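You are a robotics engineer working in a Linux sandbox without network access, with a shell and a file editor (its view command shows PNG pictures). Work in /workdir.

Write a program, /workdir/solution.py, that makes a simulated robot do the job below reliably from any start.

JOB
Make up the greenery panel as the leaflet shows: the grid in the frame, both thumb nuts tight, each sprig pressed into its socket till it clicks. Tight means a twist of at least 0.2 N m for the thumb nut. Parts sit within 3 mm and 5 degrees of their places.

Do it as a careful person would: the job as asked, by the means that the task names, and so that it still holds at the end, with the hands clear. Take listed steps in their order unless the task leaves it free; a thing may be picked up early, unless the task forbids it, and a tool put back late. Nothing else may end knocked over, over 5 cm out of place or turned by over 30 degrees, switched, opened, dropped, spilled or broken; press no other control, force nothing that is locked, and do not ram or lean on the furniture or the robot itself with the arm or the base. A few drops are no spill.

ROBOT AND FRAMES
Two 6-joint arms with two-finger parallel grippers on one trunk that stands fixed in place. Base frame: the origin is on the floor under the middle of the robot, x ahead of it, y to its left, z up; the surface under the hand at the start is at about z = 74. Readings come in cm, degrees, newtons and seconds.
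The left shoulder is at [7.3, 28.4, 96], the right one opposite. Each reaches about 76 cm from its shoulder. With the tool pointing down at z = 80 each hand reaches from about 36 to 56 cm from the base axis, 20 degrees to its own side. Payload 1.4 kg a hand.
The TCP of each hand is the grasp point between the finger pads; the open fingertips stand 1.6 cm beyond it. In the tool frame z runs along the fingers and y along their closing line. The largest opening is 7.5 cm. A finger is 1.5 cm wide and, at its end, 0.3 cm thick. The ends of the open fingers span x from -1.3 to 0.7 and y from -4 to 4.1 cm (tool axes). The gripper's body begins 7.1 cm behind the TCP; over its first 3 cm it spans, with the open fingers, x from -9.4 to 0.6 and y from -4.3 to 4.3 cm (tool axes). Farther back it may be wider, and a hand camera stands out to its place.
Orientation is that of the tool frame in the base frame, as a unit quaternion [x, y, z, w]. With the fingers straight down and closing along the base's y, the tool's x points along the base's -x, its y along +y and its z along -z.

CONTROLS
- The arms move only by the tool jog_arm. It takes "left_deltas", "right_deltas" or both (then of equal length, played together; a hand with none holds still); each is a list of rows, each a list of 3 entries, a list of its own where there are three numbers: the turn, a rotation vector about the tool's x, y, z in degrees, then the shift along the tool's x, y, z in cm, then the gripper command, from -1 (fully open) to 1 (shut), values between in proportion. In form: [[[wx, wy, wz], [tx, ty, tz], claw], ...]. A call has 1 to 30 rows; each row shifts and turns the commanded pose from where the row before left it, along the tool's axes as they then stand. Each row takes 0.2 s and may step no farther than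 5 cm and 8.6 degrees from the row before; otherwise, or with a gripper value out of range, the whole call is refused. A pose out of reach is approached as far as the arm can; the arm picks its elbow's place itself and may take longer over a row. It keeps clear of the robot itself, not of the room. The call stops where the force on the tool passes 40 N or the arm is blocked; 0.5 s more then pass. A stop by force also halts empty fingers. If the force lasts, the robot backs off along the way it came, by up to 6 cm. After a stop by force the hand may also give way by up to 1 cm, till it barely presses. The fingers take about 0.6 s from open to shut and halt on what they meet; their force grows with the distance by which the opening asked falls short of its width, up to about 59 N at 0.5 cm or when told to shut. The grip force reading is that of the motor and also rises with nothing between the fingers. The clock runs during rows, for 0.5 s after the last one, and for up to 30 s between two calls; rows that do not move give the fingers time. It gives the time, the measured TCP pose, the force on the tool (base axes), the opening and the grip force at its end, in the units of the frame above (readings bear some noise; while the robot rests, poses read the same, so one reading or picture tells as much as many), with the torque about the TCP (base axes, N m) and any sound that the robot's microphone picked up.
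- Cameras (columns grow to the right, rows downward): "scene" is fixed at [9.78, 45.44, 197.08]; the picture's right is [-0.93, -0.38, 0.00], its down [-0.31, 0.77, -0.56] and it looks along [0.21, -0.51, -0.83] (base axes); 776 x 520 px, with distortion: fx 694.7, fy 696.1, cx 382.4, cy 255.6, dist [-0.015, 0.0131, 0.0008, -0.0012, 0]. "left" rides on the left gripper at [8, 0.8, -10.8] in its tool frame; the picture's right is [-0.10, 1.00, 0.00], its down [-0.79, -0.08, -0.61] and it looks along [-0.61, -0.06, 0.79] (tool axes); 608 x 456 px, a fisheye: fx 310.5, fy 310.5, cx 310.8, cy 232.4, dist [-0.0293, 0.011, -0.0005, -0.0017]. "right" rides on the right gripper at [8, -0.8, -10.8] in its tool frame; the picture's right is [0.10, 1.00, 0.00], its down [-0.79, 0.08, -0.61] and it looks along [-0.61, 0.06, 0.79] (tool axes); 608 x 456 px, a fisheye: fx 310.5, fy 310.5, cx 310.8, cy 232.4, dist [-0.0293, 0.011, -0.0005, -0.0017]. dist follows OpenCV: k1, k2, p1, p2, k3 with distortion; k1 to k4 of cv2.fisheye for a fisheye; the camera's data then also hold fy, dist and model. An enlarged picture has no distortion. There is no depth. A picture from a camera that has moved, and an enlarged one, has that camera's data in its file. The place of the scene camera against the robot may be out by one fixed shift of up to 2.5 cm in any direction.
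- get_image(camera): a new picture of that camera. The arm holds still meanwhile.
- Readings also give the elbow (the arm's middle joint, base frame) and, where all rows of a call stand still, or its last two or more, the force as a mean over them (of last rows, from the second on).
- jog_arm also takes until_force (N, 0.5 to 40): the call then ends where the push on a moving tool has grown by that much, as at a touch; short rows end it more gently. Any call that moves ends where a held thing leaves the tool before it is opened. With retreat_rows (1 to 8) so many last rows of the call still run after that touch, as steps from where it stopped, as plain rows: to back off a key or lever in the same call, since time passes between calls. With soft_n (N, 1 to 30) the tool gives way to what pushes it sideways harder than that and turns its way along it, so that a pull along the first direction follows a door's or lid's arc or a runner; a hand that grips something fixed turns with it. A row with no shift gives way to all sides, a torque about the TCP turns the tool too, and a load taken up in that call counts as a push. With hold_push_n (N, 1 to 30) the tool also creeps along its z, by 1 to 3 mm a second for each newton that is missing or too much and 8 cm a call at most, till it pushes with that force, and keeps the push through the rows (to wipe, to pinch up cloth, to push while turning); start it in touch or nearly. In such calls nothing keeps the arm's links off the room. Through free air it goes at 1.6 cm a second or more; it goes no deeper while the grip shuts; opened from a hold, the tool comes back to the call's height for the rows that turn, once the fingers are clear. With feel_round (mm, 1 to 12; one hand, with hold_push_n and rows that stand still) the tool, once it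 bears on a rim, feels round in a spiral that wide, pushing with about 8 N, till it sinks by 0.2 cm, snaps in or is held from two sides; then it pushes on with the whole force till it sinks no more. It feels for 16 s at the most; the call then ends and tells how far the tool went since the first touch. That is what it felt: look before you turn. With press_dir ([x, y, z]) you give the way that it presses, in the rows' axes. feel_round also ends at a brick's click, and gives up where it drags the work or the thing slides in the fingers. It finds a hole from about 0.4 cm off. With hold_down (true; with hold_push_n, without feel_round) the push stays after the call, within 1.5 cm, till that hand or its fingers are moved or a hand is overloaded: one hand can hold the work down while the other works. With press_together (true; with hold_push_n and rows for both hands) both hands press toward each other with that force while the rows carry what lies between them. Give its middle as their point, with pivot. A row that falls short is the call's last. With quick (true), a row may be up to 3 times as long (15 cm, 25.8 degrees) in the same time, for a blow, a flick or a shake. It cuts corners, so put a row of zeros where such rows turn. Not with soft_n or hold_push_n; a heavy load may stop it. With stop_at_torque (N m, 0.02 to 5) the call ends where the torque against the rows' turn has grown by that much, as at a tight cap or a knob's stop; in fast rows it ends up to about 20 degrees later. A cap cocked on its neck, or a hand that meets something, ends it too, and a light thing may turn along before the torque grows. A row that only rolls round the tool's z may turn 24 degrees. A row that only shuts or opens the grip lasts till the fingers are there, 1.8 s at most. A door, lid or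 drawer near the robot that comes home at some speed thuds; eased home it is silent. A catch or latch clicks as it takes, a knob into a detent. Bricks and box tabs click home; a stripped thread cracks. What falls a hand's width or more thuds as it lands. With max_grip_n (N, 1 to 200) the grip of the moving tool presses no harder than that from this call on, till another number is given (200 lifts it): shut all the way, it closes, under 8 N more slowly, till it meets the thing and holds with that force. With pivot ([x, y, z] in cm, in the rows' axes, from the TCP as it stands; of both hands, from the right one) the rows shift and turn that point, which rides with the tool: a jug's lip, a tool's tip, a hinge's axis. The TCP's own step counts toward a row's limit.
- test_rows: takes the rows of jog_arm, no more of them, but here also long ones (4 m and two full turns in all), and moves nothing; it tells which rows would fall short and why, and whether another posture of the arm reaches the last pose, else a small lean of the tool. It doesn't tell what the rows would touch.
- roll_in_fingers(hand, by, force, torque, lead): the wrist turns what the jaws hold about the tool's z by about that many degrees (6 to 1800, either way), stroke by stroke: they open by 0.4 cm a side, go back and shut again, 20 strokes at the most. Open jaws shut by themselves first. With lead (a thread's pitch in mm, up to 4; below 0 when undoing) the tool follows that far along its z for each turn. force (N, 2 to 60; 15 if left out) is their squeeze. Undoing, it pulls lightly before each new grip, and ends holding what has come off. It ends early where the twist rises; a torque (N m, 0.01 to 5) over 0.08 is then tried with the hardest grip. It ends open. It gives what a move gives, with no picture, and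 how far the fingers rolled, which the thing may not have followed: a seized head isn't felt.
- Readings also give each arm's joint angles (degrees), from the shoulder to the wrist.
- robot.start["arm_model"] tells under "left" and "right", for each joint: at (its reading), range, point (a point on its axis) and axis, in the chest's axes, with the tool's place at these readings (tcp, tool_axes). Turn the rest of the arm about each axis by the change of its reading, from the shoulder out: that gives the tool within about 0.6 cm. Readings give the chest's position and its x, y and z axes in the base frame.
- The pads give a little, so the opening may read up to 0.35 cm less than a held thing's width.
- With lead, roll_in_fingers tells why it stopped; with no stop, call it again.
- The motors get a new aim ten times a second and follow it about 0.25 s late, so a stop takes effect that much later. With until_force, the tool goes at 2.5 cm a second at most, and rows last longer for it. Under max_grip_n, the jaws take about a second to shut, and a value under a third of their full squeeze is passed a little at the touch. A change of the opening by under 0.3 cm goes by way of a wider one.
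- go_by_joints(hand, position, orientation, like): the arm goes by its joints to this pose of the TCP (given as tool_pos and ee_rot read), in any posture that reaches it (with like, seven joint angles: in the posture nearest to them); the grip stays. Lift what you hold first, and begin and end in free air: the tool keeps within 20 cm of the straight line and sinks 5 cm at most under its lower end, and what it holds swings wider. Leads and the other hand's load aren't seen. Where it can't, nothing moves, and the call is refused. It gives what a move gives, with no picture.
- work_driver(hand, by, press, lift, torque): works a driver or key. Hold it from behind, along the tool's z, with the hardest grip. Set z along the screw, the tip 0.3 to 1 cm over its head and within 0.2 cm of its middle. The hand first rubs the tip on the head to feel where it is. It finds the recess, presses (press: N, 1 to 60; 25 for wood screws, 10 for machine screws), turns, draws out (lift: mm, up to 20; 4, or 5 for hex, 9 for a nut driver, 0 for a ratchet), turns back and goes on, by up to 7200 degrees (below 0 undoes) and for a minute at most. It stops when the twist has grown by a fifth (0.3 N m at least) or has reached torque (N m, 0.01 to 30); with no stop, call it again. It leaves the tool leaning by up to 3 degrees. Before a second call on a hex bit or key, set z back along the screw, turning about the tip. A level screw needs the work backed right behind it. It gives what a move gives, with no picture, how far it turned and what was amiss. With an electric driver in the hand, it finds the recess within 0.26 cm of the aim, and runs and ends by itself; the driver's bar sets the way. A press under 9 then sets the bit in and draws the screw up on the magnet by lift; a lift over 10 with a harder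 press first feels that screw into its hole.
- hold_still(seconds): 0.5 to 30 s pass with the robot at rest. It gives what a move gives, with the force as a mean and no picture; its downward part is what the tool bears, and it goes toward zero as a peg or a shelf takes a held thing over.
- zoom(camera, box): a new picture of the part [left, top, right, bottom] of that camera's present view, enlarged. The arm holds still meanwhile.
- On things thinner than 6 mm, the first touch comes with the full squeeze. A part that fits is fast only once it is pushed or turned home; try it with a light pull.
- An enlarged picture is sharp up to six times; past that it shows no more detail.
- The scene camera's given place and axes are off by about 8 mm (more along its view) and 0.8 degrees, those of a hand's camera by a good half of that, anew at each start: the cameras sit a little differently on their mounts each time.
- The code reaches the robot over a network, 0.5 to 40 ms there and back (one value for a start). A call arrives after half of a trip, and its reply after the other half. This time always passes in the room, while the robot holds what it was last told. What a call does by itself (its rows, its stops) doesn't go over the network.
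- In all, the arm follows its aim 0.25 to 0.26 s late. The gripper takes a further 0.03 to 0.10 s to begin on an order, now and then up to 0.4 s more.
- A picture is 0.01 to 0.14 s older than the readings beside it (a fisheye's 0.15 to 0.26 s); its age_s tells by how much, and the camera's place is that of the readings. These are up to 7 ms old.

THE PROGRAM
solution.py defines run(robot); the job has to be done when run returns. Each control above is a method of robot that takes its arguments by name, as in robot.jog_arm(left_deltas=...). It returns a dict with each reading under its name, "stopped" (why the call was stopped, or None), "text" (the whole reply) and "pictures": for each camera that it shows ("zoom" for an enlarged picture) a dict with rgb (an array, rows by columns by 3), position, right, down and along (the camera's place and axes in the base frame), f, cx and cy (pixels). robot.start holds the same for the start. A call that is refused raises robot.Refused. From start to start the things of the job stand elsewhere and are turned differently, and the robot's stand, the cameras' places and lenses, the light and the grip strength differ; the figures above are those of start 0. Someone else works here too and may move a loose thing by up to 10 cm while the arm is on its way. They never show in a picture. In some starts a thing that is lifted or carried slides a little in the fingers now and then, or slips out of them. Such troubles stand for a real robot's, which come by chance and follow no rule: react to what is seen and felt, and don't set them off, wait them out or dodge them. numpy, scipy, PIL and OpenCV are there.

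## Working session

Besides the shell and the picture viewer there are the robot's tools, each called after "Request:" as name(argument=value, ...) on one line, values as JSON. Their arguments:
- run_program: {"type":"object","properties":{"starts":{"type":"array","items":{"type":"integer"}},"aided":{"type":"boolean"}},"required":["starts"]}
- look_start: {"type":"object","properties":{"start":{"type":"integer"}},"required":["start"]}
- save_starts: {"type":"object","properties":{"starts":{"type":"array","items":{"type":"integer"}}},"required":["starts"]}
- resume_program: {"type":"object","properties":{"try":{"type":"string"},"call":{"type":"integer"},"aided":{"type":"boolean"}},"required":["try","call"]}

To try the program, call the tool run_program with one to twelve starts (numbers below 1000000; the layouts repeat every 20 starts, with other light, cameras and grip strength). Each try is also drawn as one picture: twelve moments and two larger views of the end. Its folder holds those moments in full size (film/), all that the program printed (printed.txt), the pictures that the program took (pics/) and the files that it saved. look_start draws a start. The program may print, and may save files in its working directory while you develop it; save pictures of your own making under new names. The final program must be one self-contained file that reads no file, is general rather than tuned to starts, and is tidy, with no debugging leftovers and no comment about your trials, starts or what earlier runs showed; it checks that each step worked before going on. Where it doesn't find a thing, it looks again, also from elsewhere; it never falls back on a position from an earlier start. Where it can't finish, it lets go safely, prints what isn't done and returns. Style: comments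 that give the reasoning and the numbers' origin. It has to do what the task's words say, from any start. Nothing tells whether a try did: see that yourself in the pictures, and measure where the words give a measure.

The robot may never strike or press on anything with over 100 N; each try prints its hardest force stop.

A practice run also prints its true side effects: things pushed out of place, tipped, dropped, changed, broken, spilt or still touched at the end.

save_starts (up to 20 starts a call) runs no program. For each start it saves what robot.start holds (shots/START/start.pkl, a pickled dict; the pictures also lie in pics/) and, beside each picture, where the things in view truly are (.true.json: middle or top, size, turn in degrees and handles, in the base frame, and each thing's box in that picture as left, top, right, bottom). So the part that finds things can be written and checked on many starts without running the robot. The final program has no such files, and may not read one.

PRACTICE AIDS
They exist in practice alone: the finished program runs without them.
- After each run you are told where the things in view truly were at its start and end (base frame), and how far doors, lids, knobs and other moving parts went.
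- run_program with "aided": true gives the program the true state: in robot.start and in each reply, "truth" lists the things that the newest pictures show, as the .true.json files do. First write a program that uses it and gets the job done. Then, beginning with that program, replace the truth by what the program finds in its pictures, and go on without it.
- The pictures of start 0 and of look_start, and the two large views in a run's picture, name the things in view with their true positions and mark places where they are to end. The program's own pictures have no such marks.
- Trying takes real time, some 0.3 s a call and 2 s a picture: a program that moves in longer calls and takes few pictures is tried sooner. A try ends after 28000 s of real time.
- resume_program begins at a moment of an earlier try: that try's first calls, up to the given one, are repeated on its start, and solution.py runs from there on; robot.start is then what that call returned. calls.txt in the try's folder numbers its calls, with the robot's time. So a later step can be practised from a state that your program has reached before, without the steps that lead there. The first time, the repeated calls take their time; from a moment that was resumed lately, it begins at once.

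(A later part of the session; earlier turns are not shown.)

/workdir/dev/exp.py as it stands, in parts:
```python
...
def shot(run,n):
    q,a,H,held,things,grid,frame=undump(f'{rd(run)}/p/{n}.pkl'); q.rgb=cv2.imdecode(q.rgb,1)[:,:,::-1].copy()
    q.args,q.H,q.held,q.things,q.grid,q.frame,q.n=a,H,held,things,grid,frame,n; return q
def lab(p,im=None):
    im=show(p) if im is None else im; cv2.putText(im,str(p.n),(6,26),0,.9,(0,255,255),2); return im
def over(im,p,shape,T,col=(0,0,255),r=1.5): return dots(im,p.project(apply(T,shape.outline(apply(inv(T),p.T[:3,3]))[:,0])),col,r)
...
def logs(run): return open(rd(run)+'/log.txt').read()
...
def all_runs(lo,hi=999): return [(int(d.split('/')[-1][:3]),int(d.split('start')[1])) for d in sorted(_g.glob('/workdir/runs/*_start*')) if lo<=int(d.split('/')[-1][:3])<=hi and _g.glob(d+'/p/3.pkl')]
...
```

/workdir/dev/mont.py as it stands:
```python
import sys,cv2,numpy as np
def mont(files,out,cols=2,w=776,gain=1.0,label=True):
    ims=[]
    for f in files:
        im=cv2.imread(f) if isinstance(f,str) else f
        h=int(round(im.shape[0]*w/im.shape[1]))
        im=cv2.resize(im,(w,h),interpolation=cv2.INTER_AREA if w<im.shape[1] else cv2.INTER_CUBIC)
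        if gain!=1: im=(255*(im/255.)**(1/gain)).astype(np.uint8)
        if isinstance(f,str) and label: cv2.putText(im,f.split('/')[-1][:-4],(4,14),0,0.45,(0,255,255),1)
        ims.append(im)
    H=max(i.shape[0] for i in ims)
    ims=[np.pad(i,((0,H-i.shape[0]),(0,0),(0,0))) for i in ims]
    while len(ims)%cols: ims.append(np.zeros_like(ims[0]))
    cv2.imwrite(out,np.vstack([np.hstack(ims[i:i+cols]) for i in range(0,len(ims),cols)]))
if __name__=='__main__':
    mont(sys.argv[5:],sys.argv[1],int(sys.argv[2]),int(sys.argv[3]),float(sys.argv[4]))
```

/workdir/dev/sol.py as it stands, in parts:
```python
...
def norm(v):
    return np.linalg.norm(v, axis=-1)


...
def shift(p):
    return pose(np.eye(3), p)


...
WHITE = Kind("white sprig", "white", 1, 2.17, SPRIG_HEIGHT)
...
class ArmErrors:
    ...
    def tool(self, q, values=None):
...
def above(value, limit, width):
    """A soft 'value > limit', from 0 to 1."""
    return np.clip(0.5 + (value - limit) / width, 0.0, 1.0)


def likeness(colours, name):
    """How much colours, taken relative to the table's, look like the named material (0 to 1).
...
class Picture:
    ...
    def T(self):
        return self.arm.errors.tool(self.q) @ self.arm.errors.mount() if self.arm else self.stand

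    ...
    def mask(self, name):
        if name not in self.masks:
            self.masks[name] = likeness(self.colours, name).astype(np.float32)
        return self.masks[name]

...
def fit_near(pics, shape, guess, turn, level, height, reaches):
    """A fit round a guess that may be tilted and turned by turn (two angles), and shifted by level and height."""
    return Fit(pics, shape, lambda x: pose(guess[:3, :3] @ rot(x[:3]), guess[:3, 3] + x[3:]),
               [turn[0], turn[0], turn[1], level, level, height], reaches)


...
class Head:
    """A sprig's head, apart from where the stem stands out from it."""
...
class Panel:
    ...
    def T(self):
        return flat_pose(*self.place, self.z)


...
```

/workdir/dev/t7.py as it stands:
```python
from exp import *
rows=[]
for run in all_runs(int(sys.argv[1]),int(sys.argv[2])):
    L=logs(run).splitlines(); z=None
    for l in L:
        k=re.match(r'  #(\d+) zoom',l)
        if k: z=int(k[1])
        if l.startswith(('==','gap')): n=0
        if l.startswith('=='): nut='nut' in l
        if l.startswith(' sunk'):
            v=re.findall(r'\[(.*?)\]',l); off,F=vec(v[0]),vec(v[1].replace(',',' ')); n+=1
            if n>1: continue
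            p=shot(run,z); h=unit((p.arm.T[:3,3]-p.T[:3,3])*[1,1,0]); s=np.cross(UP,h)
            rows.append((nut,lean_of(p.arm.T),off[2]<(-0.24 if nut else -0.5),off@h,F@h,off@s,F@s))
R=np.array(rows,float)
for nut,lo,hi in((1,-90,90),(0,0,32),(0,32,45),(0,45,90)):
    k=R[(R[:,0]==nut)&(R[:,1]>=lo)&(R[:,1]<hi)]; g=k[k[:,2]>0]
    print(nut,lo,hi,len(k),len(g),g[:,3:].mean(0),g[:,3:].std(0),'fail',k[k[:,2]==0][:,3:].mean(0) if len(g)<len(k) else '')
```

```bash
cd /workdir; cat src/70_world.py src/30_kin.py; cat dev/exp.py dev/ed.py dev/sum.sh dev/lg.sh
```

```text
# ---------------------------------------------------------------------------
# Finding the loose parts, and what stands in the hands' way
# ---------------------------------------------------------------------------

WORK_LOW, WORK_HIGH = (10, -85), (85, 70)      # corners of the part of the table that is searched
LIKELY, CERTAIN = 0.55, 0.75                   # values of head_scores


class Thing:
    """A nut or a sprig. centre is the middle of its head; axis points from its foot to there."""

    def __init__(self, kind, centre):
        self.kind, self.centre, self.axis = kind, np.asarray(centre, float), UP
        self.fitted = False

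    @property
    def T(self):
        return pose(swing(UP, self.axis), self.centre)

    def balls(self):
        """Middles and radii of balls that hold it: the head, and the foot unless that is under it."""
        foot = [(self.centre - (self.kind.height - 0.7) * self.axis, 0.8)] if self.axis[2] < 0.9 else []
        return [(self.centre, self.kind.radius)] + foot


def circle(count, radius):
    angles = np.arange(count) * 360 / count
    return radius * np.column_stack([cosd(angles), sind(angles)])


def head_scores(pics, kind, points):
    """How well a head of this kind at each point agrees with the pictures (1 at best).

    A head is a disc of its colour and size with no more of that colour round it. A corner of
    something large in the same colour reaches about 0.6.
    """
    total, weights = np.zeros(len(points)), np.zeros(len(points))
    disc = np.vstack([circle(4, 0.35), circle(12, 0.75)]) * (kind.radius - 0.1)
    halo = circle(14, kind.radius + 0.7)
    for pic in pics:
        T = pic.T
        uv, distance = pic.project(points), norm(points - T[:3, 3])
        steepness = (T[2, 3] - points[:, 2]) / distance
        k = np.flatnonzero(pic.sees(uv) & (steepness > 0.35))
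        inner, outer = (uv[k, None] + ring * (pic.focal[0] / distance[k, None, None]) for ring in (disc, halo))
        own = pic.mask(kind.colour)
        # A green stem or another sprig in front of the head tells nothing either way.
        known = 1 - np.max([pic.mask(name) for name in ("yellow", "boxwood") if name != kind.colour], 0)
        filled = sample(own, inner).mean(1) / np.maximum(sample(known, inner).mean(1), 0.5)
        weight = sample(pic.clear, outer).mean(1) ** 4 * steepness[k] ** 2
        total[k] += weight * (np.minimum(filled, 1) - sample(own, outer).mean(1))
        weights[k] += weight
    return total / (weights + 0.02)


def find_heads(pics, kind, low=WORK_LOW, high=WORK_HIGH):
    """(score, place) of everything that looks like a head of this kind, the best first."""
    xs, ys = (np.arange(a, b, 0.5) for a, b in zip(low, high))
    # A toppled sprig's head is lower. A nut may lie in the frame or on its rim, though that is less likely.
    levels = np.array([0, FRAME_FLOOR, FRAME_RIM] if kind == NUT else [0, -1.3])
    points = lattice(xs, ys, TABLE + kind.height + levels)
    scores = head_scores(pics, kind, points).reshape(len(xs), len(ys), -1) - 0.04 * np.maximum(levels, 0)
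    peaks = np.flatnonzero((scores == ndimage.maximum_filter(scores, 11)) & (scores > 0.4))
    return sorted(zip(scores.flat[peaks], points[peaks]), key=lambda found: -found[0])


DIRECTIONS = np.concatenate([np.insert(circle(int(90 * sind(tilt)) + 1, sind(tilt)), 2, cosd(tilt), 1)
                             for tilt in range(0, 181, 4)])


def stem_scores(pics, kind, centre):
    """How well a sprig's axis in each of DIRECTIONS agrees with the pictures.

    Each picture gives up to 0.5 where it shows the stem, down to -0.5 where it shows none,
    and 0 where the stem would be hidden.
    """
    total, along = np.zeros(len(DIRECTIONS)), np.linspace(0.15, STEM_LENGTH - 0.15, 5)[:, None] - SPRIG_HEIGHT
    spine = centre + along * DIRECTIONS[:, None]
    for pic in pics:
        eye = pic.T[:3, 3] - centre
        across = np.cross(DIRECTIONS, eye)[:, None]
        green = [sample(pic.mask("stem"), pic.project(spine + d * unit(across))) for d in (-0.6, -0.12, 0.12, 0.6)]
        beyond = sample(pic.mask("stem"), pic.project(centre - (SPRIG_HEIGHT + 0.45) * DIRECTIONS[:, None]))
        own_eye = np.stack([norm(across), 0 * norm(across), DIRECTIONS[:, None] @ eye], -1)
        shown = Stem(kind).shows(along * UP, own_eye) & pic.sees(pic.project(spine))
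        end_on = unit(own_eye)[..., 2] > cosd(40)     # then the collar lies behind it, as green as itself
        apart = np.where(end_on, 0.5, 1 - (green[0] + green[3] + beyond) / 2)
        total += np.mean(shown * np.minimum((green[1] + green[2]) / 2 - 0.5, apart / 2), 1)
    return total


def fit_stem(pics, kind, centre, scores):
    """The best of the fits that start from the most likely of DIRECTIONS, 12 degrees apart."""
    fits, untried = [], scores.copy()
    for _ in range(8):
        axis = DIRECTIONS[untried.argmax()]
        untried[DIRECTIONS @ axis > cosd(12)] = -np.inf
        fits.append(fit_near(pics, Stem(kind), pose(swing(UP, axis), centre), (8, 0), 0.12, 0.12, (0.5, 0.3, 0.2, 0.12)))
    return max(fits, key=lambda fit: fit.count * fit.support + 30 * scores[DIRECTIONS @ fit.T[:3, 2] > cosd(7)].max())


class Room:
    """A height map of all that must not be touched, apart from the nuts and sprigs.

    A place is free where some picture shows the table behind it; above 2 cm, wood counts
    as free too, as the frame and the sprig holder are no higher. Other work is taken to be
    5.5 cm high. Pale things beyond the frame are leaflets on stands that slope at 60 degrees.
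    """
    ORIGIN, CELL = np.array([-10.0, -95.0, TABLE]), 0.5
    SHAPE = (220, 350, 60)

    def __init__(self, pics, things, frame):
        cells = self.ORIGIN + self.CELL * lattice(range(self.SHAPE[0]), range(self.SHAPE[1]), [0])
        cells = cells.reshape(*self.SHAPE[:2], 3)
        height, solid, unseen = np.zeros(self.SHAPE[:2]), True, False
        for level, top in ((0.7, 2.0), (2.3, 3.8), (3.8, 5.5)):
            free, seen, pale = np.zeros((3,) + self.SHAPE[:2])
            for pic in pics:
                uv = pic.project(cells + level * UP)
                sees = sample(self.bare(pic, things), uv) > 0.99
                ground = pic.mask("table") + (level > FRAME_RIM) * pic.mask("wood")
                free += sees * (sample(cv2.morphologyEx(ground, cv2.MORPH_CLOSE, np.ones((5, 5))), uv) > 0.7)
                pale += sees * sample(pic.mask("white"), uv)
                seen += sees
            solid &= ndimage.binary_opening((free <= 0.15 * seen) & (seen > 0), iterations=1)
            unseen |= seen == 0
            height[solid] = top
            if level < FRAME_RIM:
                table, paper = (ndimage.binary_opening(votes > 0.6 * seen, iterations=3) for votes in (free, pale))
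        in_frame = apply(inv(frame), cells)
        away = frame[:3, 1] * np.sign(frame[:3, 1] @ frame[:3, 3])
        depth = (cells - frame[:3, 3]) @ away
        height[depth < np.percentile(depth[table], 0.5) + 0.7] = 0      # the floor before the table's edge
        for end in np.round(10 * frame[1::-1, :2].T).astype(int):       # a wall goes on behind a sprig
            line = cv2.line(np.zeros((21, 21), np.uint8), (10 - end).tolist(), (10 + end).tolist(), 1)
            closed = ndimage.grey_closing(height, footprint=line)
            height = np.where(unseen & (closed > FRAME_RIM), closed, height)
        beyond = (height > 0) & (depth > FRAME_OUTER[1] + 4)
        stand = ndimage.binary_fill_holes(ndimage.binary_propagation(paper & beyond, mask=beyond)).astype(np.float32)
        slope = [sample(stand, self.index(cells - run * away)[..., 1::-1]) for run in np.arange(0, 16, self.CELL)]
        height = np.where(stand, np.cumprod(slope, 0).sum(0) * self.CELL * np.tan(np.radians(60)), height)
        height[np.all(np.abs(in_frame[..., :2]) < np.add(FRAME_OUTER, 0.2), -1)] = FRAME_RIM
        height[np.all(np.abs(in_frame[..., :2]) < FRAME_INNER, -1)] = 0
        height[np.all((cells[..., :2] > PLATE_LOW) & (cells[..., :2] < PLATE_HIGH), -1)] = PLATE_TOP - TABLE
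        self.height, self.cells = height, cells
        self.elbow_room = ndimage.distance_transform_edt(ndimage.binary_closing(table, iterations=3)
                                                         & (height == 0)) * self.CELL
        filled = np.arange(self.SHAPE[2]) * self.CELL <= height[..., None] - 0.01
        self.distances = ((ndimage.distance_transform_edt(~filled) - ndimage.distance_transform_edt(filled))
                          * self.CELL - self.CELL / 2).astype(np.float32)
        self.skyline = (TABLE + ndimage.maximum_filter(height, 7)).astype(np.float32)

    @staticmethod
    def bare(pic, things):
        """Where the picture shows neither the hand nor one of the things."""
        bare = pic.clear.copy()
        for thing in things:
            radius = (thing.kind.radius + 0.9) * pic.focal[0] / norm(thing.centre - pic.T[:3, 3])
            cv2.circle(bare, tuple(pic.project(thing.centre).astype(int).tolist()), int(radius) + 2, 0, -1)
        return bare

    def index(self, points):
        return (points - self.ORIGIN) / self.CELL

    def distance(self, points):
        return ndimage.map_coordinates(self.distances, np.moveaxis(self.index(points), -1, 0), order=1, mode="nearest")

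    def top(self, points):
        """The greatest height within 1.5 cm of each point."""
        return sample(self.skyline, self.index(points)[..., 1::-1])


def hand_points(hand, gap):
    """Points on the hand's surface in the tool frame, and the room to be left round each."""
    rows = []
    for side in (1, -1):
        corners = finger_corners(side, gap)
        for a, b, count in ((0, 8, 9), (2, 4, 7), (4, 6, 4), (2, 8, 6)):
            rows += [(*p, 0.0) for face in (0, 1) for p in np.linspace(corners[a + face], corners[b + face], count)]
    rows += [(*p, 0.8) for p in lattice(np.linspace(-11.2, 0.6, 5), np.linspace(-4.6, 4.6, 4), [-6.6, -10.2])]
    rows += [(*p, 5.0) for p in lattice([-4.4], [0], [-16, -20, -24])]                   # the wrist's motors
    rows += [(x, -0.8 * SIDE[hand], -12.8, r) for x, r in ((3, 1.0), (6, 1.0), (9, 2.4))]   # the camera on its rod
    return np.array(rows)[:, :3], np.array(rows)[:, 3]


# ---------------------------------------------------------------------------
# Arm kinematics. Lengths and ranges are those of robot.start["arm_model"].
# ---------------------------------------------------------------------------

SIDE = {"left": -1, "right": 1}    # the two arms' joints 1, 5 and 6 count in opposite senses
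UPPER_ARM, FOREARM, WRIST, CRANK = 26.40, 25.22, 7.40, 13.76
WRIST_TO_TCP = np.array([4.40, 0.0, 16.63])
# The elbow is straight at CRANK degrees. It is kept 22 degrees from there, as the lever by which
# joint friction shows as a force on the tool goes to nothing in a straight arm.
JOINT_LOW = np.array([-148.0, -88.0, 36.0, -88.0, 2.0, -118.0])
JOINT_HIGH = np.array([173.0, 118.0, 175.0, 88.0, 178.0, 118.0])
# The robot's own base plate, which reaches over the table's edge: its corners and its top.
PLATE_LOW, PLATE_HIGH, PLATE_TOP = (-9.0, -44.0), (16.0, 44.0), 86.0


def shoulder(hand):
    return np.array([6.0, -30.0 * SIDE[hand], 96.0])


def forward(hand, q):
    """TCP poses for joint angles (... x 6)."""
    q, side = np.asarray(q, float), SIDE[hand]
    links = np.cumsum(q[..., 1:4], -1) - [0, CRANK, 0]
    lengths = np.array([UPPER_ARM, FOREARM, WRIST])
    radius, heading = 2.0 + sind(links) @ lengths, side * q[..., 0]
    wrist = np.stack([radius * cosd(heading), radius * sind(heading), cosd(links) @ lengths], -1)
    R = (about(2, heading) @ about(1, links[..., 2])
         @ about(0, side * (q[..., 4] - 90)) @ about(2, side * q[..., 5]))
    return pose(R, shoulder(hand) + wrist + R @ WRIST_TO_TCP)


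def inverse(hand, T):
    """Joint angles for TCP poses; the elbow comes out straight where a pose is too far."""
    R, side = T[..., :3, :3], SIDE[hand]
    wrist = T[..., :3, 3] - R @ WRIST_TO_TCP - shoulder(hand)
    heading = atan2d(wrist[..., 1], wrist[..., 0])
    local = about(2, -heading) @ R
    pitch = atan2d(local[..., 0, 2], local[..., 2, 2]) % 360
    lean = -np.degrees(np.arcsin(np.clip(local[..., 1, 2], -1, 1)))
    roll = atan2d(local[..., 1, 0], local[..., 1, 1])
    r = norm(wrist[..., :2]) - 2.0 - WRIST * sind(pitch)
    z = wrist[..., 2] - WRIST * cosd(pitch)
    cosine = np.clip((r * r + z * z - UPPER_ARM ** 2 - FOREARM ** 2) / (2 * UPPER_ARM * FOREARM), -1, 1)
    bend = np.degrees(np.arccos(cosine))
    upper = atan2d(r, z) - atan2d(FOREARM * sind(bend), UPPER_ARM + FOREARM * cosine)
    elbow = bend + CRANK
    return np.stack([side * heading, upper, elbow, pitch - upper - elbow, 90 + side * lean, side * roll], -1)


def joint_margin(q):
    return np.minimum(q - JOINT_LOW, JOINT_HIGH - q).min(-1)


def hand_axes(heading, lean):
    """Fingers that close along a level line and lean from straight down toward the heading.

    The camera is on the side away from the heading, so a lean brings it lower.
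    """
    return about(2, heading) @ about(1, 180.0 - np.asarray(lean))


def nominal_mount(hand):
    """The hand camera's pose in the tool frame, as the task gives it."""
    side = SIDE[hand]
    along = unit([-0.609, 0.060 * side, 0.791])
    down = unit(np.cross(along, [0.0975 * side, 0.995, 0.0]))
    return pose(np.column_stack([np.cross(down, along), down, along]), [8.0, -0.8 * side, -10.8])


class ArmErrors:
    """How an arm truly stands for given motor readings.

    The numbers are the joints' offsets, their sag under the arm's weight, the turn and shift
    of the arm's foot, the turn of the camera about the fingertips, a scale, and a shift of the
    hand on the wrist. Fitted to views of the grid and the frame they bring the readings' error
    from degrees and centimetres down to about 0.2 degrees and 0.1 cm. SPREAD is the size to be
    expected of each.
    """
    SPREAD = np.array([1, 1, 1, 3, 2, 2, 0.5, 0.5, 0.6, 0.4, 0.5, 0.6, 0.3, 0.5, 0.5, 0.4, 0.2, 0.3, 0.1, 0.002,
                       0.15, 0.1, 0.05])

    def __init__(self, hand):
        self.hand = hand
        self.values = np.zeros(len(self.SPREAD))
        self.mount_at_tips = nominal_mount(hand)

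    def tool(self, q, values=None):
        x = self.values if values is None else values
        links = np.cumsum(q[..., 1:4], -1) - [0, CRANK, 0]
        upper, fore, tool = np.moveaxis(sind(links), -1, 0)
        # Each joint sags with the level reach of the links beyond it.
        levers = np.stack([1.3 * upper + fore + 0.3 * tool, fore + 0.3 * tool, tool,
                           cosd(q[..., 4]) * cosd(links[..., 2])], -1)
        bent = q + x[:6]
        bent[..., 1:5] += x[6:10] * levers
        foot = shoulder(self.hand)
        T = pose(rot(x[10:13]), x[13:16]) @ shift(-foot) @ forward(self.hand, bent) @ shift(x[20:23])
        T[..., :3, 3] = foot + T[..., :3, 3] * (1 + x[19])
        return T

    def mount(self, values=None):
        x = self.values if values is None else values
        return pose(rot(x[16:19]), Fingers.TIP) @ shift(-Fingers.TIP) @ self.mount_at_tips

    def reading(self, T):
        """The pose to command so that the tool truly stands at T."""
        aim = T
        for _ in range(3):
            q = inverse(self.hand, aim)
            aim = forward(self.hand, q) @ inv(self.tool(q)) @ T
        return aim


from util import *
def survey(robot):
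    arms={h:Arm(robot,h) for h in SIDE}; pics={h:[] for h in SIDE}
    for h,a in arms.items():
        s=SIDE[h]
        st=[(50,22,96,-20,0),(45,36,104,25,25),(20,36,104,-30,20),(0,22,96,25,0),(-15,37,104,20,28),(-40,34,104,-10,15),(-35,22,96,-15,0)]
        for az,r,z,hd,ln in st:
            a.follow(a.sweep(a.T,a.station(s*az,r,z,s*hd,ln)),4.5,8.5); a.jog([(ZERO,ZERO)]); pics[h].append(a.look())
    return arms,pics
def strip(o):
    if isinstance(o,Picture):
        for k in ('smooth','colours','clear'): o.__dict__.pop(k,None)
        o.masks={}
class P(pickle.Pickler):
    def persistent_id(s,o):
        strip(o)
        return 'robot' if o is s.robot and o is not None else None
def save(o,f,robot=None):
    with open(f,'wb') as fh: p=P(fh); p.robot=robot; p.dump(o)
def restore(f,robot=None):
    u=pickle.Unpickler(open(f,'rb')); u.persistent_load=lambda i:robot; return u.load()
def say(arm,tag=''):
    r=arm.reply; h=arm.hand
    extra=[l for l in r['text'].split('\n') if not l.startswith(('left_','right_','chest','time_s'))]
    print(tag,'t',r['time_s'],'p',arm.T[:3,3],'F',r.get(h+'_mean force',r[h+'_wrist_force']),'M',r[h+'_moment'],'gap',arm.gap,r[h+'_grasp_force'],'|',' '.join(extra)[:420])
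def d6(T): return np.r_[rotvec(T[:3,:3]),T[:3,3]]
def job1(robot):
    J=restore('/workdir/runs/007_start1/job.pkl',robot); J2,D=restore('/workdir/runs/009_start1/d.pkl')
    for a in J.arms: a.errors.values=np.r_[a.errors.values,0,0,0]
    arm=J.arms[1]; J.grid=Panel(Grid,J.frame.T,74.9)
    for e in D['panel']: e[0].arm=arm; J.sight(e[0],J.grid)
    J.calibration.solve()
    K={k.name:k for k in (NUT,*PLANTING)}
    for t in J.things: t.kind=K[t.kind.name]
    return J,arm
import glob as _g
def rd(run): return _g.glob(f'/workdir/runs/{run[0]:03d}_start{run[1]}')[0]
def shot(run,n):
    q,a,H,held,things,grid,frame=undump(f'{rd(run)}/p/{n}.pkl'); q.rgb=cv2.imdecode(q.rgb,1)[:,:,::-1].copy()
    q.args,q.H,q.held,q.things,q.grid,q.frame,q.n=a,H,held,things,grid,frame,n; return q
def lab(p,im=None):
    im=show(p) if im is None else im; cv2.putText(im,str(p.n),(6,26),0,.9,(0,255,255),2); return im
def over(im,p,shape,T,col=(0,0,255),r=1.5): return dots(im,p.project(apply(T,shape.outline(apply(inv(T),p.T[:3,3]))[:,0])),col,r)
import re
def logs(run): return open(rd(run)+'/log.txt').read()
KINDS={k.name:k for k in (NUT,*PLANTING)}
def vec(s): return np.array(s.split(),float)
def locs(run):
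    """(kind, centre, axis, zoom numbers) for each 'located' line"""
    out=[];z=[]
    for l in logs(run).splitlines():
        m=re.match(r'  #(\d+) zoom',l)
        if m: z.append(int(m[1])); continue
        m=re.match(r'located (\w+ \w+) \[(.*?)\] \[(.*?)\]',l)
        if m: out.append((KINDS[m[1]],vec(m[2]),unit(vec(m[3])),z))
        if not l.startswith(('  #','stem','PATH')): z=[]
    return out
def first_cp(run):
    job=undump(sorted(_g.glob(rd(run)+'/cp*.pkl'),key=lambda f:-int(f.split('cp')[-1][:-4]))[0])[0]
    for t in job.things: t.kind=KINDS[t.kind.name]
    return job
def all_runs(lo,hi=999): return [(int(d.split('/')[-1][:3]),int(d.split('start')[1])) for d in sorted(_g.glob('/workdir/runs/*_start*')) if lo<=int(d.split('/')[-1][:3])<=hi and _g.glob(d+'/p/3.pkl')]
def survey_pics(run,job):
    pics=[shot(run,int(m)) for m in re.findall(r'#(\d+) look',logs(run))[:14]]
    for p in pics: p.arm=[a for a in job.arms if a.hand==p.arm.hand][0]
    return pics
def sub(f,*pairs):
    s=open('/workdir/src/'+f).read()
    for a,b in zip(pairs[::2],pairs[1::2]):
        assert a in s,(f,a); s=s.replace(a,b)
    open('/workdir/src/'+f,'w').write(s)
def between(f,a,b,new):
    s=open('/workdir/src/'+f).read(); i=s.index(a); j=s.index(b,i) if b else len(s)
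    open('/workdir/src/'+f,'w').write(s[:i]+new+s[j:])
#!/bin/bash
# sum.sh run: the notable lines of each try
for d in /workdir/runs/$(printf %03d $1)_start*; do echo "## ${d##*/}"; awk '/^==/{s=$0; sub(/ [0-9.]+ [0-9.]+$/,"",s)} /^(TROUBLE|BLOCKED|PATHCLEAR|SHORT| RIM|  NOTE|  STOP|MOVED|ASIDE|HALTED|ABORT|lay|Traceback)/{if(s!=""){printf "\n%s:", s; s=""}; if($1~/lay|MOVED|RIM|ASIDE|HALTED/) printf " %s",$1; else printf " <%s>", substr($0,1,130)} END{print ""}' $d/log.txt | sed -E 's/ +/ /g' | grep -v '^$'; done
#!/bin/bash
# lg.sh run start [from-pattern]: compact log
f=$(printf "/workdir/runs/%03d_start%s/log.txt" $1 $2)
awk '/^  #/{sub(/ +#/,"");sub(/ look/,"L");sub(/ zoom/,"Z");p=p" #"$0;next}{print $0 p;p=""}' $f | tr -s ' '
```

```bash
cd /workdir; for r in runs/029_* runs/034_* runs/035_* runs/03[0-3]_*; do echo -n "${r:5}: "; awk '/^== /{on=($2=="white")} on&&/^ inhand/{printf "%s/%s ", $2,$3} on&&/^ RIM/{printf "RIM "} on&&/^ felt/{printf "felt "} END{print ""}' $r/log.txt; done | grep '/.*/' ; cd dev; python3 t7.py 29 37 | tail -20
```

```text
029_start40: 15/0.19 57/0.76 
029_start41: 60/0.9 54/0.79 48/0.72 RIM 
029_start42: 53/0.65 58/0.74 59/0.86 49/0.69 
029_start43: 57/0.8 57/0.81 
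029_start44: 41/0.6 56/0.85 
029_start59: 44/0.68 57/0.88 
034_start45: 60/0.88 19/0.51 58/0.85 30/0.77 
034_start46: 70/0.97 35/1.0 61/0.82 31/0.89 
034_start47: 62/0.89 35/1.0 51/0.74 32/0.91 
034_start49: 62/0.87 32/0.91 60/0.82 30/0.86 
034_start50: 69/0.96 35/1.0 57/0.77 32/0.91 
034_start51: 64/0.98 36/0.84 59/0.92 35/0.81 
034_start52: 58/0.79 33/0.94 61/0.84 32/0.91 
034_start53: 61/0.82 33/1.0 67/0.88 32/0.97 
035_start35: 23/0.32 37/0.95 61/0.86 36/0.97 
035_start37: 68/0.91 34/0.97 64/0.83 33/0.94 
035_start55: 19/0.27 35/0.95 60/0.83 38/0.97 felt 
035_start57: 63/0.86 33/0.94 60/0.81 32/0.91 felt RIM 55/0.74 32/0.91 
1 -90 90 50 34 [-0.02 -1.77  0.02 -0.07] [0.06 2.19 0.05 1.95] fail [ 0.03 -1.13 -0.02 -0.16]
0 0 32 176 150 [-0.   -0.46  0.    0.03] [0.05 1.32 0.05 0.93] fail [ 0.04 -1.6  -0.01 -0.15]
0 32 45 24 18 [ 0.03 -0.02 -0.   -0.4 ] [0.08 1.88 0.04 0.78] fail [ 0.06 -3.44 -0.04 -0.3 ]
0 45 90 15 9 [ 0.01 -0.35  0.   -0.01] [0.05 1.65 0.05 0.94] fail [ 0.14 -2.72 -0.05  0.29]awk: fatal: cannot open file `runs/030_start43/log.txt' for reading: No such file or directory
awk: fatal: cannot open file `runs/032_start41/log.txt' for reading: No such file or directory
awk: fatal: cannot open file `runs/033_start59/log.txt' for reading: No such file or directory
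```

```bash
cd /workdir/dev; cat util.py | head -40; cat > t10.py <<'E'
from exp import *
ims=[]
for run,n in [((37,30),456),((37,30),471),((37,30),431),((37,30),448)]:
    p=shot(run,n); ims+= [lab(p), cv2.cvtColor((p.mask('white')*255).astype(np.uint8),cv2.COLOR_GRAY2BGR)]
    c=p.colours; h,w=c.shape[:2]
    print(n,p.tint,'centre',np.median(c[h//2-30:h//2+30,w//2-30:w//2+30].reshape(-1,3),0),'left',np.median(c[h//2-30:h//2+30,w//8:w//8+40].reshape(-1,3),0))
mont(ims,'/workdir/view/a.png',4,420)
E
python3 t10.py; cd ..; for r in runs/02[3-9]_* runs/03*; do [ -f $r/log.txt ] && { echo -n "${r:5}: "; awk '/^== /{on=($2=="white")} on&&/^located/{printf "L%s ", $NF} on&&/^take/{printf "%s ", $2} END{print ""}' $r/log.txt; }; done | grep L | cut -c1-80 | paste - -
```

```text
import json,pickle,glob,sys,time
from sol import *
import sol
from mont import mont
np.set_printoptions(precision=2,suppress=True,linewidth=190)
class FakeArm:
    def __init__(s,hand,q=None,gap=7.5): s.hand=hand; s.q=q; s.gap=gap; s.errors=ArmErrors(hand)
def rawpic(path):
    p=json.load(open(path[:-4]+'.json')); p['rgb']=cv2.imread(path)[:,:,::-1].copy(); return p
def loadpic(path,hand=None,gap=7.5,tint=None,arm=None):
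    p=rawpic(path); name=path[:-4].split('_')[-1]
    if arm: hand=arm.hand
    hand=hand or (name if name in SIDE else None)
    if tint is None: tint=table_colour(rawpic(path.rsplit('/',1)[0]+f'/000_{hand or "scene"}.png')['rgb'])
    if hand:
        arm=arm or FakeArm(hand); arm.gap=gap; arm.q=inverse(hand,Picture(p,tint).stand@inv(nominal_mount(hand)))
    return Picture(p,tint,arm)
def truth(s):
    th={}
    for c in ['scene','left','right']:
        for t in json.load(open(f'/workdir/shots/{s%20}/pics/000_{c}.true.json'))['things']: th[(t['name'],tuple(t.get('centre',[])))]=t
    return list(th.values())
def show(pic,g=0.7): return (255*(pic.rgb[:,:,::-1]/255.)**g).astype(np.uint8).copy()
def dots(im,uv,col=(0,0,255),r=1,k=1):
    for p in np.reshape(uv,(-1,2)):
        if np.all(np.abs(p)<5000): cv2.circle(im,tuple(np.round(((p+.5)*k-.5)*8).astype(int).tolist()),int(r*8),col,-1,cv2.LINE_AA,3)
    return im
def tri(pics,uvs):
    A=np.zeros((3,3));b=np.zeros(3)
    for p,uv in zip(pics,uvs):
        d=p.T[:3,:3]@p.rays(uv); M=np.eye(3)-np.outer(d,d); A+=M; b+=M@p.T[:3,3]
    return np.linalg.solve(A,b)
def plot(series,w=1500,h=260,title=''):
    Y=np.array(series,float); lo,hi=Y.min(),Y.max(); im=np.full((h,w,3),255,np.uint8)
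    cols=[(0,0,220),(0,160,0),(220,0,0),(0,160,220),(200,0,200),(0,0,0)]
    for v in np.linspace(lo,hi,5):
        y=int(h-12-(v-lo)/(hi-lo+1e-9)*(h-24)); cv2.line(im,(0,y),(w,y),(220,220,220)); cv2.putText(im,f'{v:.2f}',(0,y),0,.4,(0,0,0))
    for k,y in enumerate(Y):
        P=np.c_[np.linspace(45,w-5,len(y)),h-12-(y-lo)/(hi-lo+1e-9)*(h-24)].astype(np.int32); cv2.polylines(im,[P],False,cols[k%6],1,cv2.LINE_AA)
    cv2.putText(im,title,(60,14),0,.5,(0,0,0)); return im
456 [-0.08 -0.03  4.66] centre [ 0.16 -0.16  0.64] left [ 0.26 -0.43 -1.37]
471 [-0.08 -0.03  4.66] centre [ 0.22 -0.25 -0.06] left [ 0.24 -0.39 -1.29]
431 [-0.08 -0.03  4.66] centre [ 0.16 -0.26  0.11] left [ 0.37 -0.58 -0.51]
448 [-0.08 -0.03  4.66] centre [ 0.16 -0.26  0.46] left [ 0.29 -0.5  -1.72]
023_start28: L0.65 L0.71 0.74 0.63 L0.9 0.67 0.68 L0.71 0.63 0.69 L0.34 	024_start48: L0.7 L0.69 0.72 0.62 L0.47 0.23 L0.77 0.71 0.68 L0.54 0.89 0.87 
028_start34: L0.82 0.9 0.62 	028_start36: L0.51 0.77 0.64 L0.7 0.89 0.82 
029_start40: L0.64 0.42 0.35 	029_start41: L0.86 0.93 0.9 
029_start42: L0.47 0.75 0.6 L0.55 0.62 0.62 L0.47 0.83 0.86 	029_start43: L0.82 0.78 0.73 
029_start44: L0.77 0.95 0.65 	029_start59: L0.86 0.74 0.57 
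034_start45: L0.89 0.85 0.83 	034_start46: L0.78 0.86 0.85 
034_start47: L0.9 0.87 0.9 	034_start49: L0.91 0.83 0.87 
034_start50: L0.9 0.9 0.89 	034_start51: L0.68 0.67 0.77 
034_start52: L0.74 0.69 0.78 	034_start53: L0.9 0.82 0.79 
035_start35: L0.68 0.77 0.49 	035_start37: L0.88 0.93 0.89 
035_start55: L0.93 0.71 0.49 	035_start57: L0.85 0.93 0.95 
036_start31: L0.87 0.82 0.65 L0.89 0.86 0.63 	036_start38: L0.83 0.33 L0.63 0.37 0.33 
037_start26: L0.84 0.9 0.76 L0.62 0.76 0.69 L0.67 0.9 0.9 L0.77 0.97 0.93 L0.82 	037_start30: L0.87 0.89 0.86 L0.55 0.28 L0.53 0.15 L0.53 0.26 L0.53 0.29 L0.49 0
037_start33: L0.83 0.81 0.7 L0.93 0.78 0.68 	037_start54: L0.83 0.85 0.61 L0.77 0.74 0.76 
```

View /workdir/view/a.png

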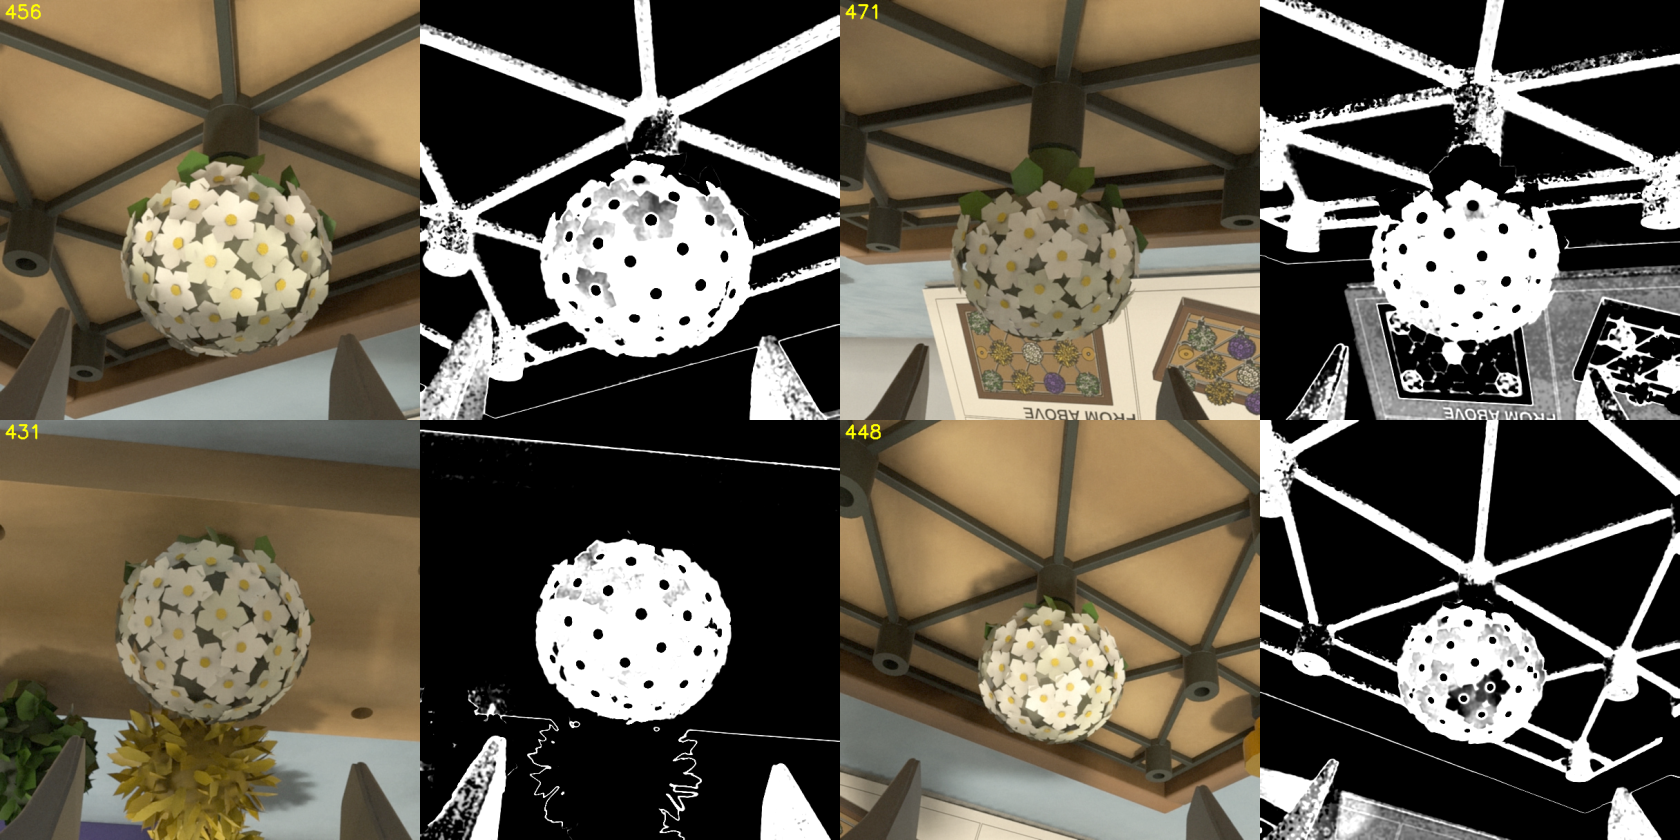

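```bash
cd /workdir/dev; cat > t10.py <<'E'
from exp import *
old=sol.likeness
def mk(lim):
    def f(c,name):
        v=old(c,name)
        return v*above(c[...,2],lim,0.3) if name=='white' else v
    return f
res=[]
for run in all_runs(28):
    L=logs(run).splitlines(); on=False; row=[]
    for i,l in enumerate(L):
        if l.startswith('=='): on='white' in l
        if on and l.startswith('take') or on and l.startswith(' inhand') and 'zoom' in L[i-1]:
            m=re.match(r'  #(\d+) zoom',L[i-1])
            if not m: continue
            p=shot(run,int(m[1])); 
            if l.startswith('take'): T=shift(p.args[0])
            else: T=p.arm.errors.tool(p.q)@p.H
            r=[]
            for lim in (-9,-1.7,-1.4,-1.1):
                sol.likeness=mk(lim)
                r.append(fit_near([p],Head(WHITE),T,(0,0),0.25,0.15,(0.9,0.6,0.5)).support)
            res.append(r)
            if min(r)<0.55: print(run,m[1],l[:7],np.array(r))
print(np.mean(res,0))
E
python3 t10.py 2>&1 | tail -70
```

```text
(28, 34) 358  inhand [0.49 0.59 0.62 0.82]
(28, 36) 412 take 0. [0.52 0.52 0.5  0.53]
(28, 36) 418  inhand [0.42 0.52 0.43 0.13]
(28, 36) 431  inhand [0.37 0.47 0.3  0.1 ]
(29, 40) 332 take 0. [0.45 0.46 0.46 0.44]
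(29, 40) 335 take 0. [0.35 0.38 0.39 0.38]
(29, 40) 338  inhand [0.25 0.34 0.32 0.61]
(29, 42) 409 take 0. [0.61 0.54 0.58 0.67]
(29, 59) 464 take 0. [0.57 0.56 0.57 0.51]
(35, 35) 174 take 0. [0.49 0.5  0.5  0.52]
(35, 35) 177  inhand [0.23 0.24 0.39 0.52]
(35, 55) 226 take 0. [0.48 0.47 0.5  0.53]
(35, 55) 229  inhand [0.28 0.33 0.46 0.56]
(36, 38) 410 take 0. [0.38 0.38 0.37 0.38]
(36, 38) 425 take 0. [0.38 0.4  0.4  0.45]
(36, 38) 427 take 0. [0.32 0.41 0.42 0.45]
(36, 38) 430  inhand [0.33 0.42 0.41 0.56]
(37, 26) 498  inhand [0.41 0.53 0.62 0.67]
(37, 26) 628  inhand [0.36 0.4  0.43 0.64]
(37, 30) 456 take 0. [0.31 0.32 0.35 0.33]
(37, 30) 471 take 0. [0.22 0.26 0.27 0.31]
(37, 30) 485 take 0. [0.27 0.27 0.18 0.24]
(37, 30) 500 take 0. [0.3  0.25 0.28 0.33]
(37, 30) 514 take 0. [0.33 0.31 0.35 0.31]
(37, 30) 531 take 0. [0.31 0.27 0.28 0.32]
(37, 30) 534  inhand [0.49 0.52 0.51 0.53]
(37, 30) 537  inhand [0.24 0.21 0.37 0.44]
(37, 30) 555  inhand [0.28 0.24 0.35 0.42]
(37, 30) 574  inhand [0.22 0.32 0.4  0.42]
(37, 30) 598  inhand [0.23 0.37 0.39 0.48]
(37, 30) 640  inhand [0.66 0.44 0.55 0.69]
(37, 33) 321 take 0. [0.52 0.5  0.52 0.6 ]
(37, 54) 569  inhand [0.37 0.48 0.55 0.44]
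[0.71 0.72 0.72 0.71]
```

```bash
cd /workdir/dev; cat > t10.py <<'E'
from exp import *
ims=[]
for run,n in [((29,40),332),((36,38),410),((28,36),412),((35,55),226)]:
    p=shot(run,n); f=fit_near([p],Head(WHITE),shift(p.args[0]),(0,0),0.25,0.15,(0.9,0.6,0.5))
    ims+= [over(lab(p),p,Head(WHITE),f.T), cv2.cvtColor((p.mask('white')*255).astype(np.uint8),cv2.COLOR_GRAY2BGR)]
mont(ims,'/workdir/view/a.png',4,420)
E
python3 t10.py
```

```text
(no output)
```

View /workdir/view/a.png

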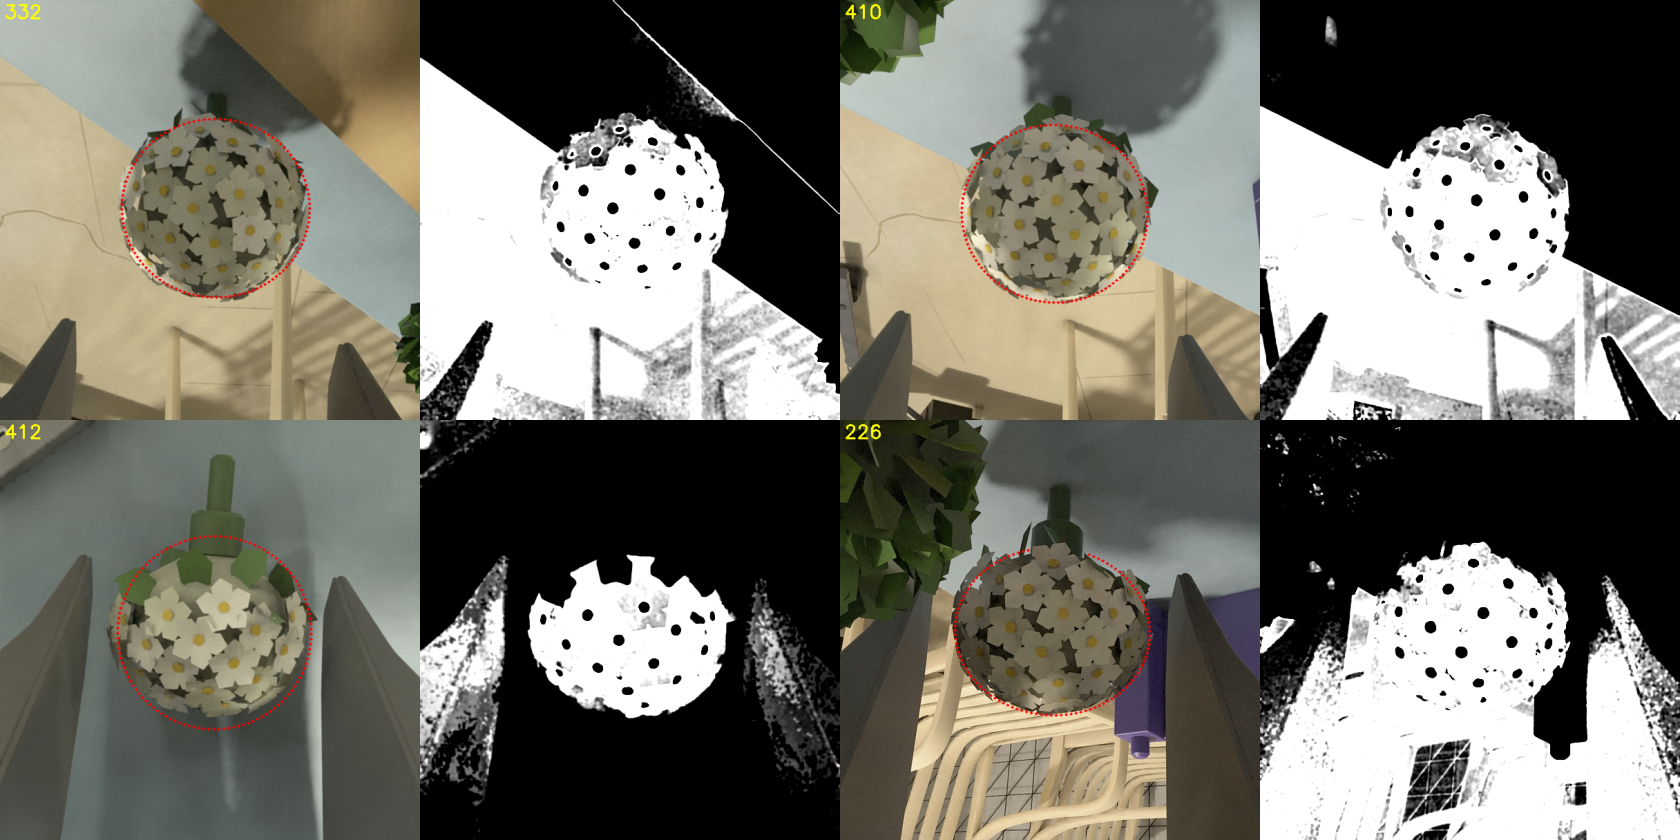

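```bash
cd /workdir/dev; cat > t10.py <<'E'
from exp import *
class H2(Head):
    def __init__(s,k,lim): s.kind=k; s.lim=lim
    def contrast(s,points,inner,outer):
        return likeness(inner,'white')*np.maximum(1-likeness(outer,'white'),above(norm((outer-inner)[...,:2]),s.lim,0.04))
res=[];dx=[]
for run in all_runs(28):
    L=logs(run).splitlines(); on=False; row=[]
    for i,l in enumerate(L):
        if l.startswith('=='): on='white' in l
        if on and l.startswith('take') or on and l.startswith(' inhand') and 'zoom' in L[i-1]:
            m=re.match(r'  #(\d+) zoom',L[i-1])
            if not m: continue
            p=shot(run,int(m[1])); 
            if l.startswith('take'): T=shift(p.args[0])
            else: T=p.arm.errors.tool(p.q)@p.H
            fs=[fit_near([p],H2(WHITE,lim),T,(0,0),0.25,0.15,(0.9,0.6,0.5)) for lim in (9,0.16,0.12,0.08)]
            r=[f.support for f in fs]; dx.append([norm(f.x[3:]-fs[0].x[3:]) for f in fs])
            e=[fit_near([p],H2(WHITE,lim),shift(p.T[:3,0]*3)@T,(0,0),0.25,0.15,(0.9,0.6,0.5)).support for lim in (9,0.16,0.12,0.08)]
            res.append(r+e)
            if min(r)<0.5: print(run,m[1],l[:7],np.array(r),np.array(dx[-1]))
print(np.mean(res,0),np.mean(dx,0))
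E
python3 t10.py 2>&1 | tail -70
```

```text
(28, 34) 358  inhand [0.49 0.49 0.69 0.95] [0.   0.04 0.1  0.1 ]
(28, 36) 418  inhand [0.42 0.62 0.73 0.93] [0.   0.02 0.02 0.07]
(28, 36) 431  inhand [0.37 0.54 0.59 0.8 ] [0.   0.06 0.04 0.09]
(29, 40) 332 take 0. [0.45 0.5  0.62 0.75] [0.   0.04 0.02 0.07]
(29, 40) 335 take 0. [0.35 0.38 0.58 0.73] [0.   0.02 0.14 0.13]
(29, 40) 338  inhand [0.25 0.43 0.55 0.76] [0.   0.05 0.22 0.24]
(35, 35) 174 take 0. [0.49 0.56 0.65 0.73] [0.   0.03 0.07 0.1 ]
(35, 35) 177  inhand [0.23 0.32 0.54 0.75] [0.   0.05 0.08 0.05]
(35, 55) 226 take 0. [0.48 0.51 0.61 0.74] [0.   0.05 0.07 0.09]
(35, 55) 229  inhand [0.28 0.44 0.55 0.63] [0.   0.01 0.05 0.08]
(36, 38) 410 take 0. [0.38 0.53 0.59 0.76] [0.   0.13 0.04 0.06]
(36, 38) 425 take 0. [0.38 0.48 0.57 0.77] [0.   0.08 0.01 0.02]
(36, 38) 427 take 0. [0.32 0.45 0.62 0.69] [0.   0.01 0.05 0.06]
(36, 38) 430  inhand [0.33 0.5  0.53 0.75] [0.   0.05 0.07 0.2 ]
(37, 26) 498  inhand [0.41 0.48 0.66 0.75] [0.   0.03 0.05 0.  ]
(37, 26) 628  inhand [0.36 0.48 0.53 0.69] [0.   0.   0.02 0.05]
(37, 30) 456 take 0. [0.31 0.34 0.41 0.47] [0.   0.03 0.06 0.08]
(37, 30) 471 take 0. [0.22 0.29 0.25 0.37] [0.   0.16 0.09 0.03]
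(37, 30) 485 take 0. [0.27 0.37 0.34 0.41] [0.   0.09 0.07 0.06]
(37, 30) 500 take 0. [0.3  0.34 0.37 0.5 ] [0.   0.05 0.07 0.05]
(37, 30) 514 take 0. [0.33 0.33 0.35 0.37] [0.   0.05 0.05 0.1 ]
(37, 30) 531 take 0. [0.31 0.45 0.57 0.68] [0.   0.03 0.02 0.03]
(37, 30) 534  inhand [0.49 0.61 0.71 1.  ] [0.   0.02 0.06 0.1 ]
(37, 30) 537  inhand [0.24 0.44 0.68 0.9 ] [0.   0.07 0.07 0.09]
(37, 30) 555  inhand [0.28 0.44 0.52 0.78] [0.   0.05 0.04 0.04]
(37, 30) 574  inhand [0.22 0.3  0.33 0.52] [0.   0.11 0.14 0.16]
(37, 30) 598  inhand [0.23 0.25 0.36 0.56] [0.   0.04 0.17 0.21]
(37, 54) 569  inhand [0.37 0.6  0.92 1.06] [0.   0.1  0.12 0.11]
[0.71 0.73 0.77 0.81 0.17 0.21 0.24 0.29] [0.   0.03 0.04 0.06]
```

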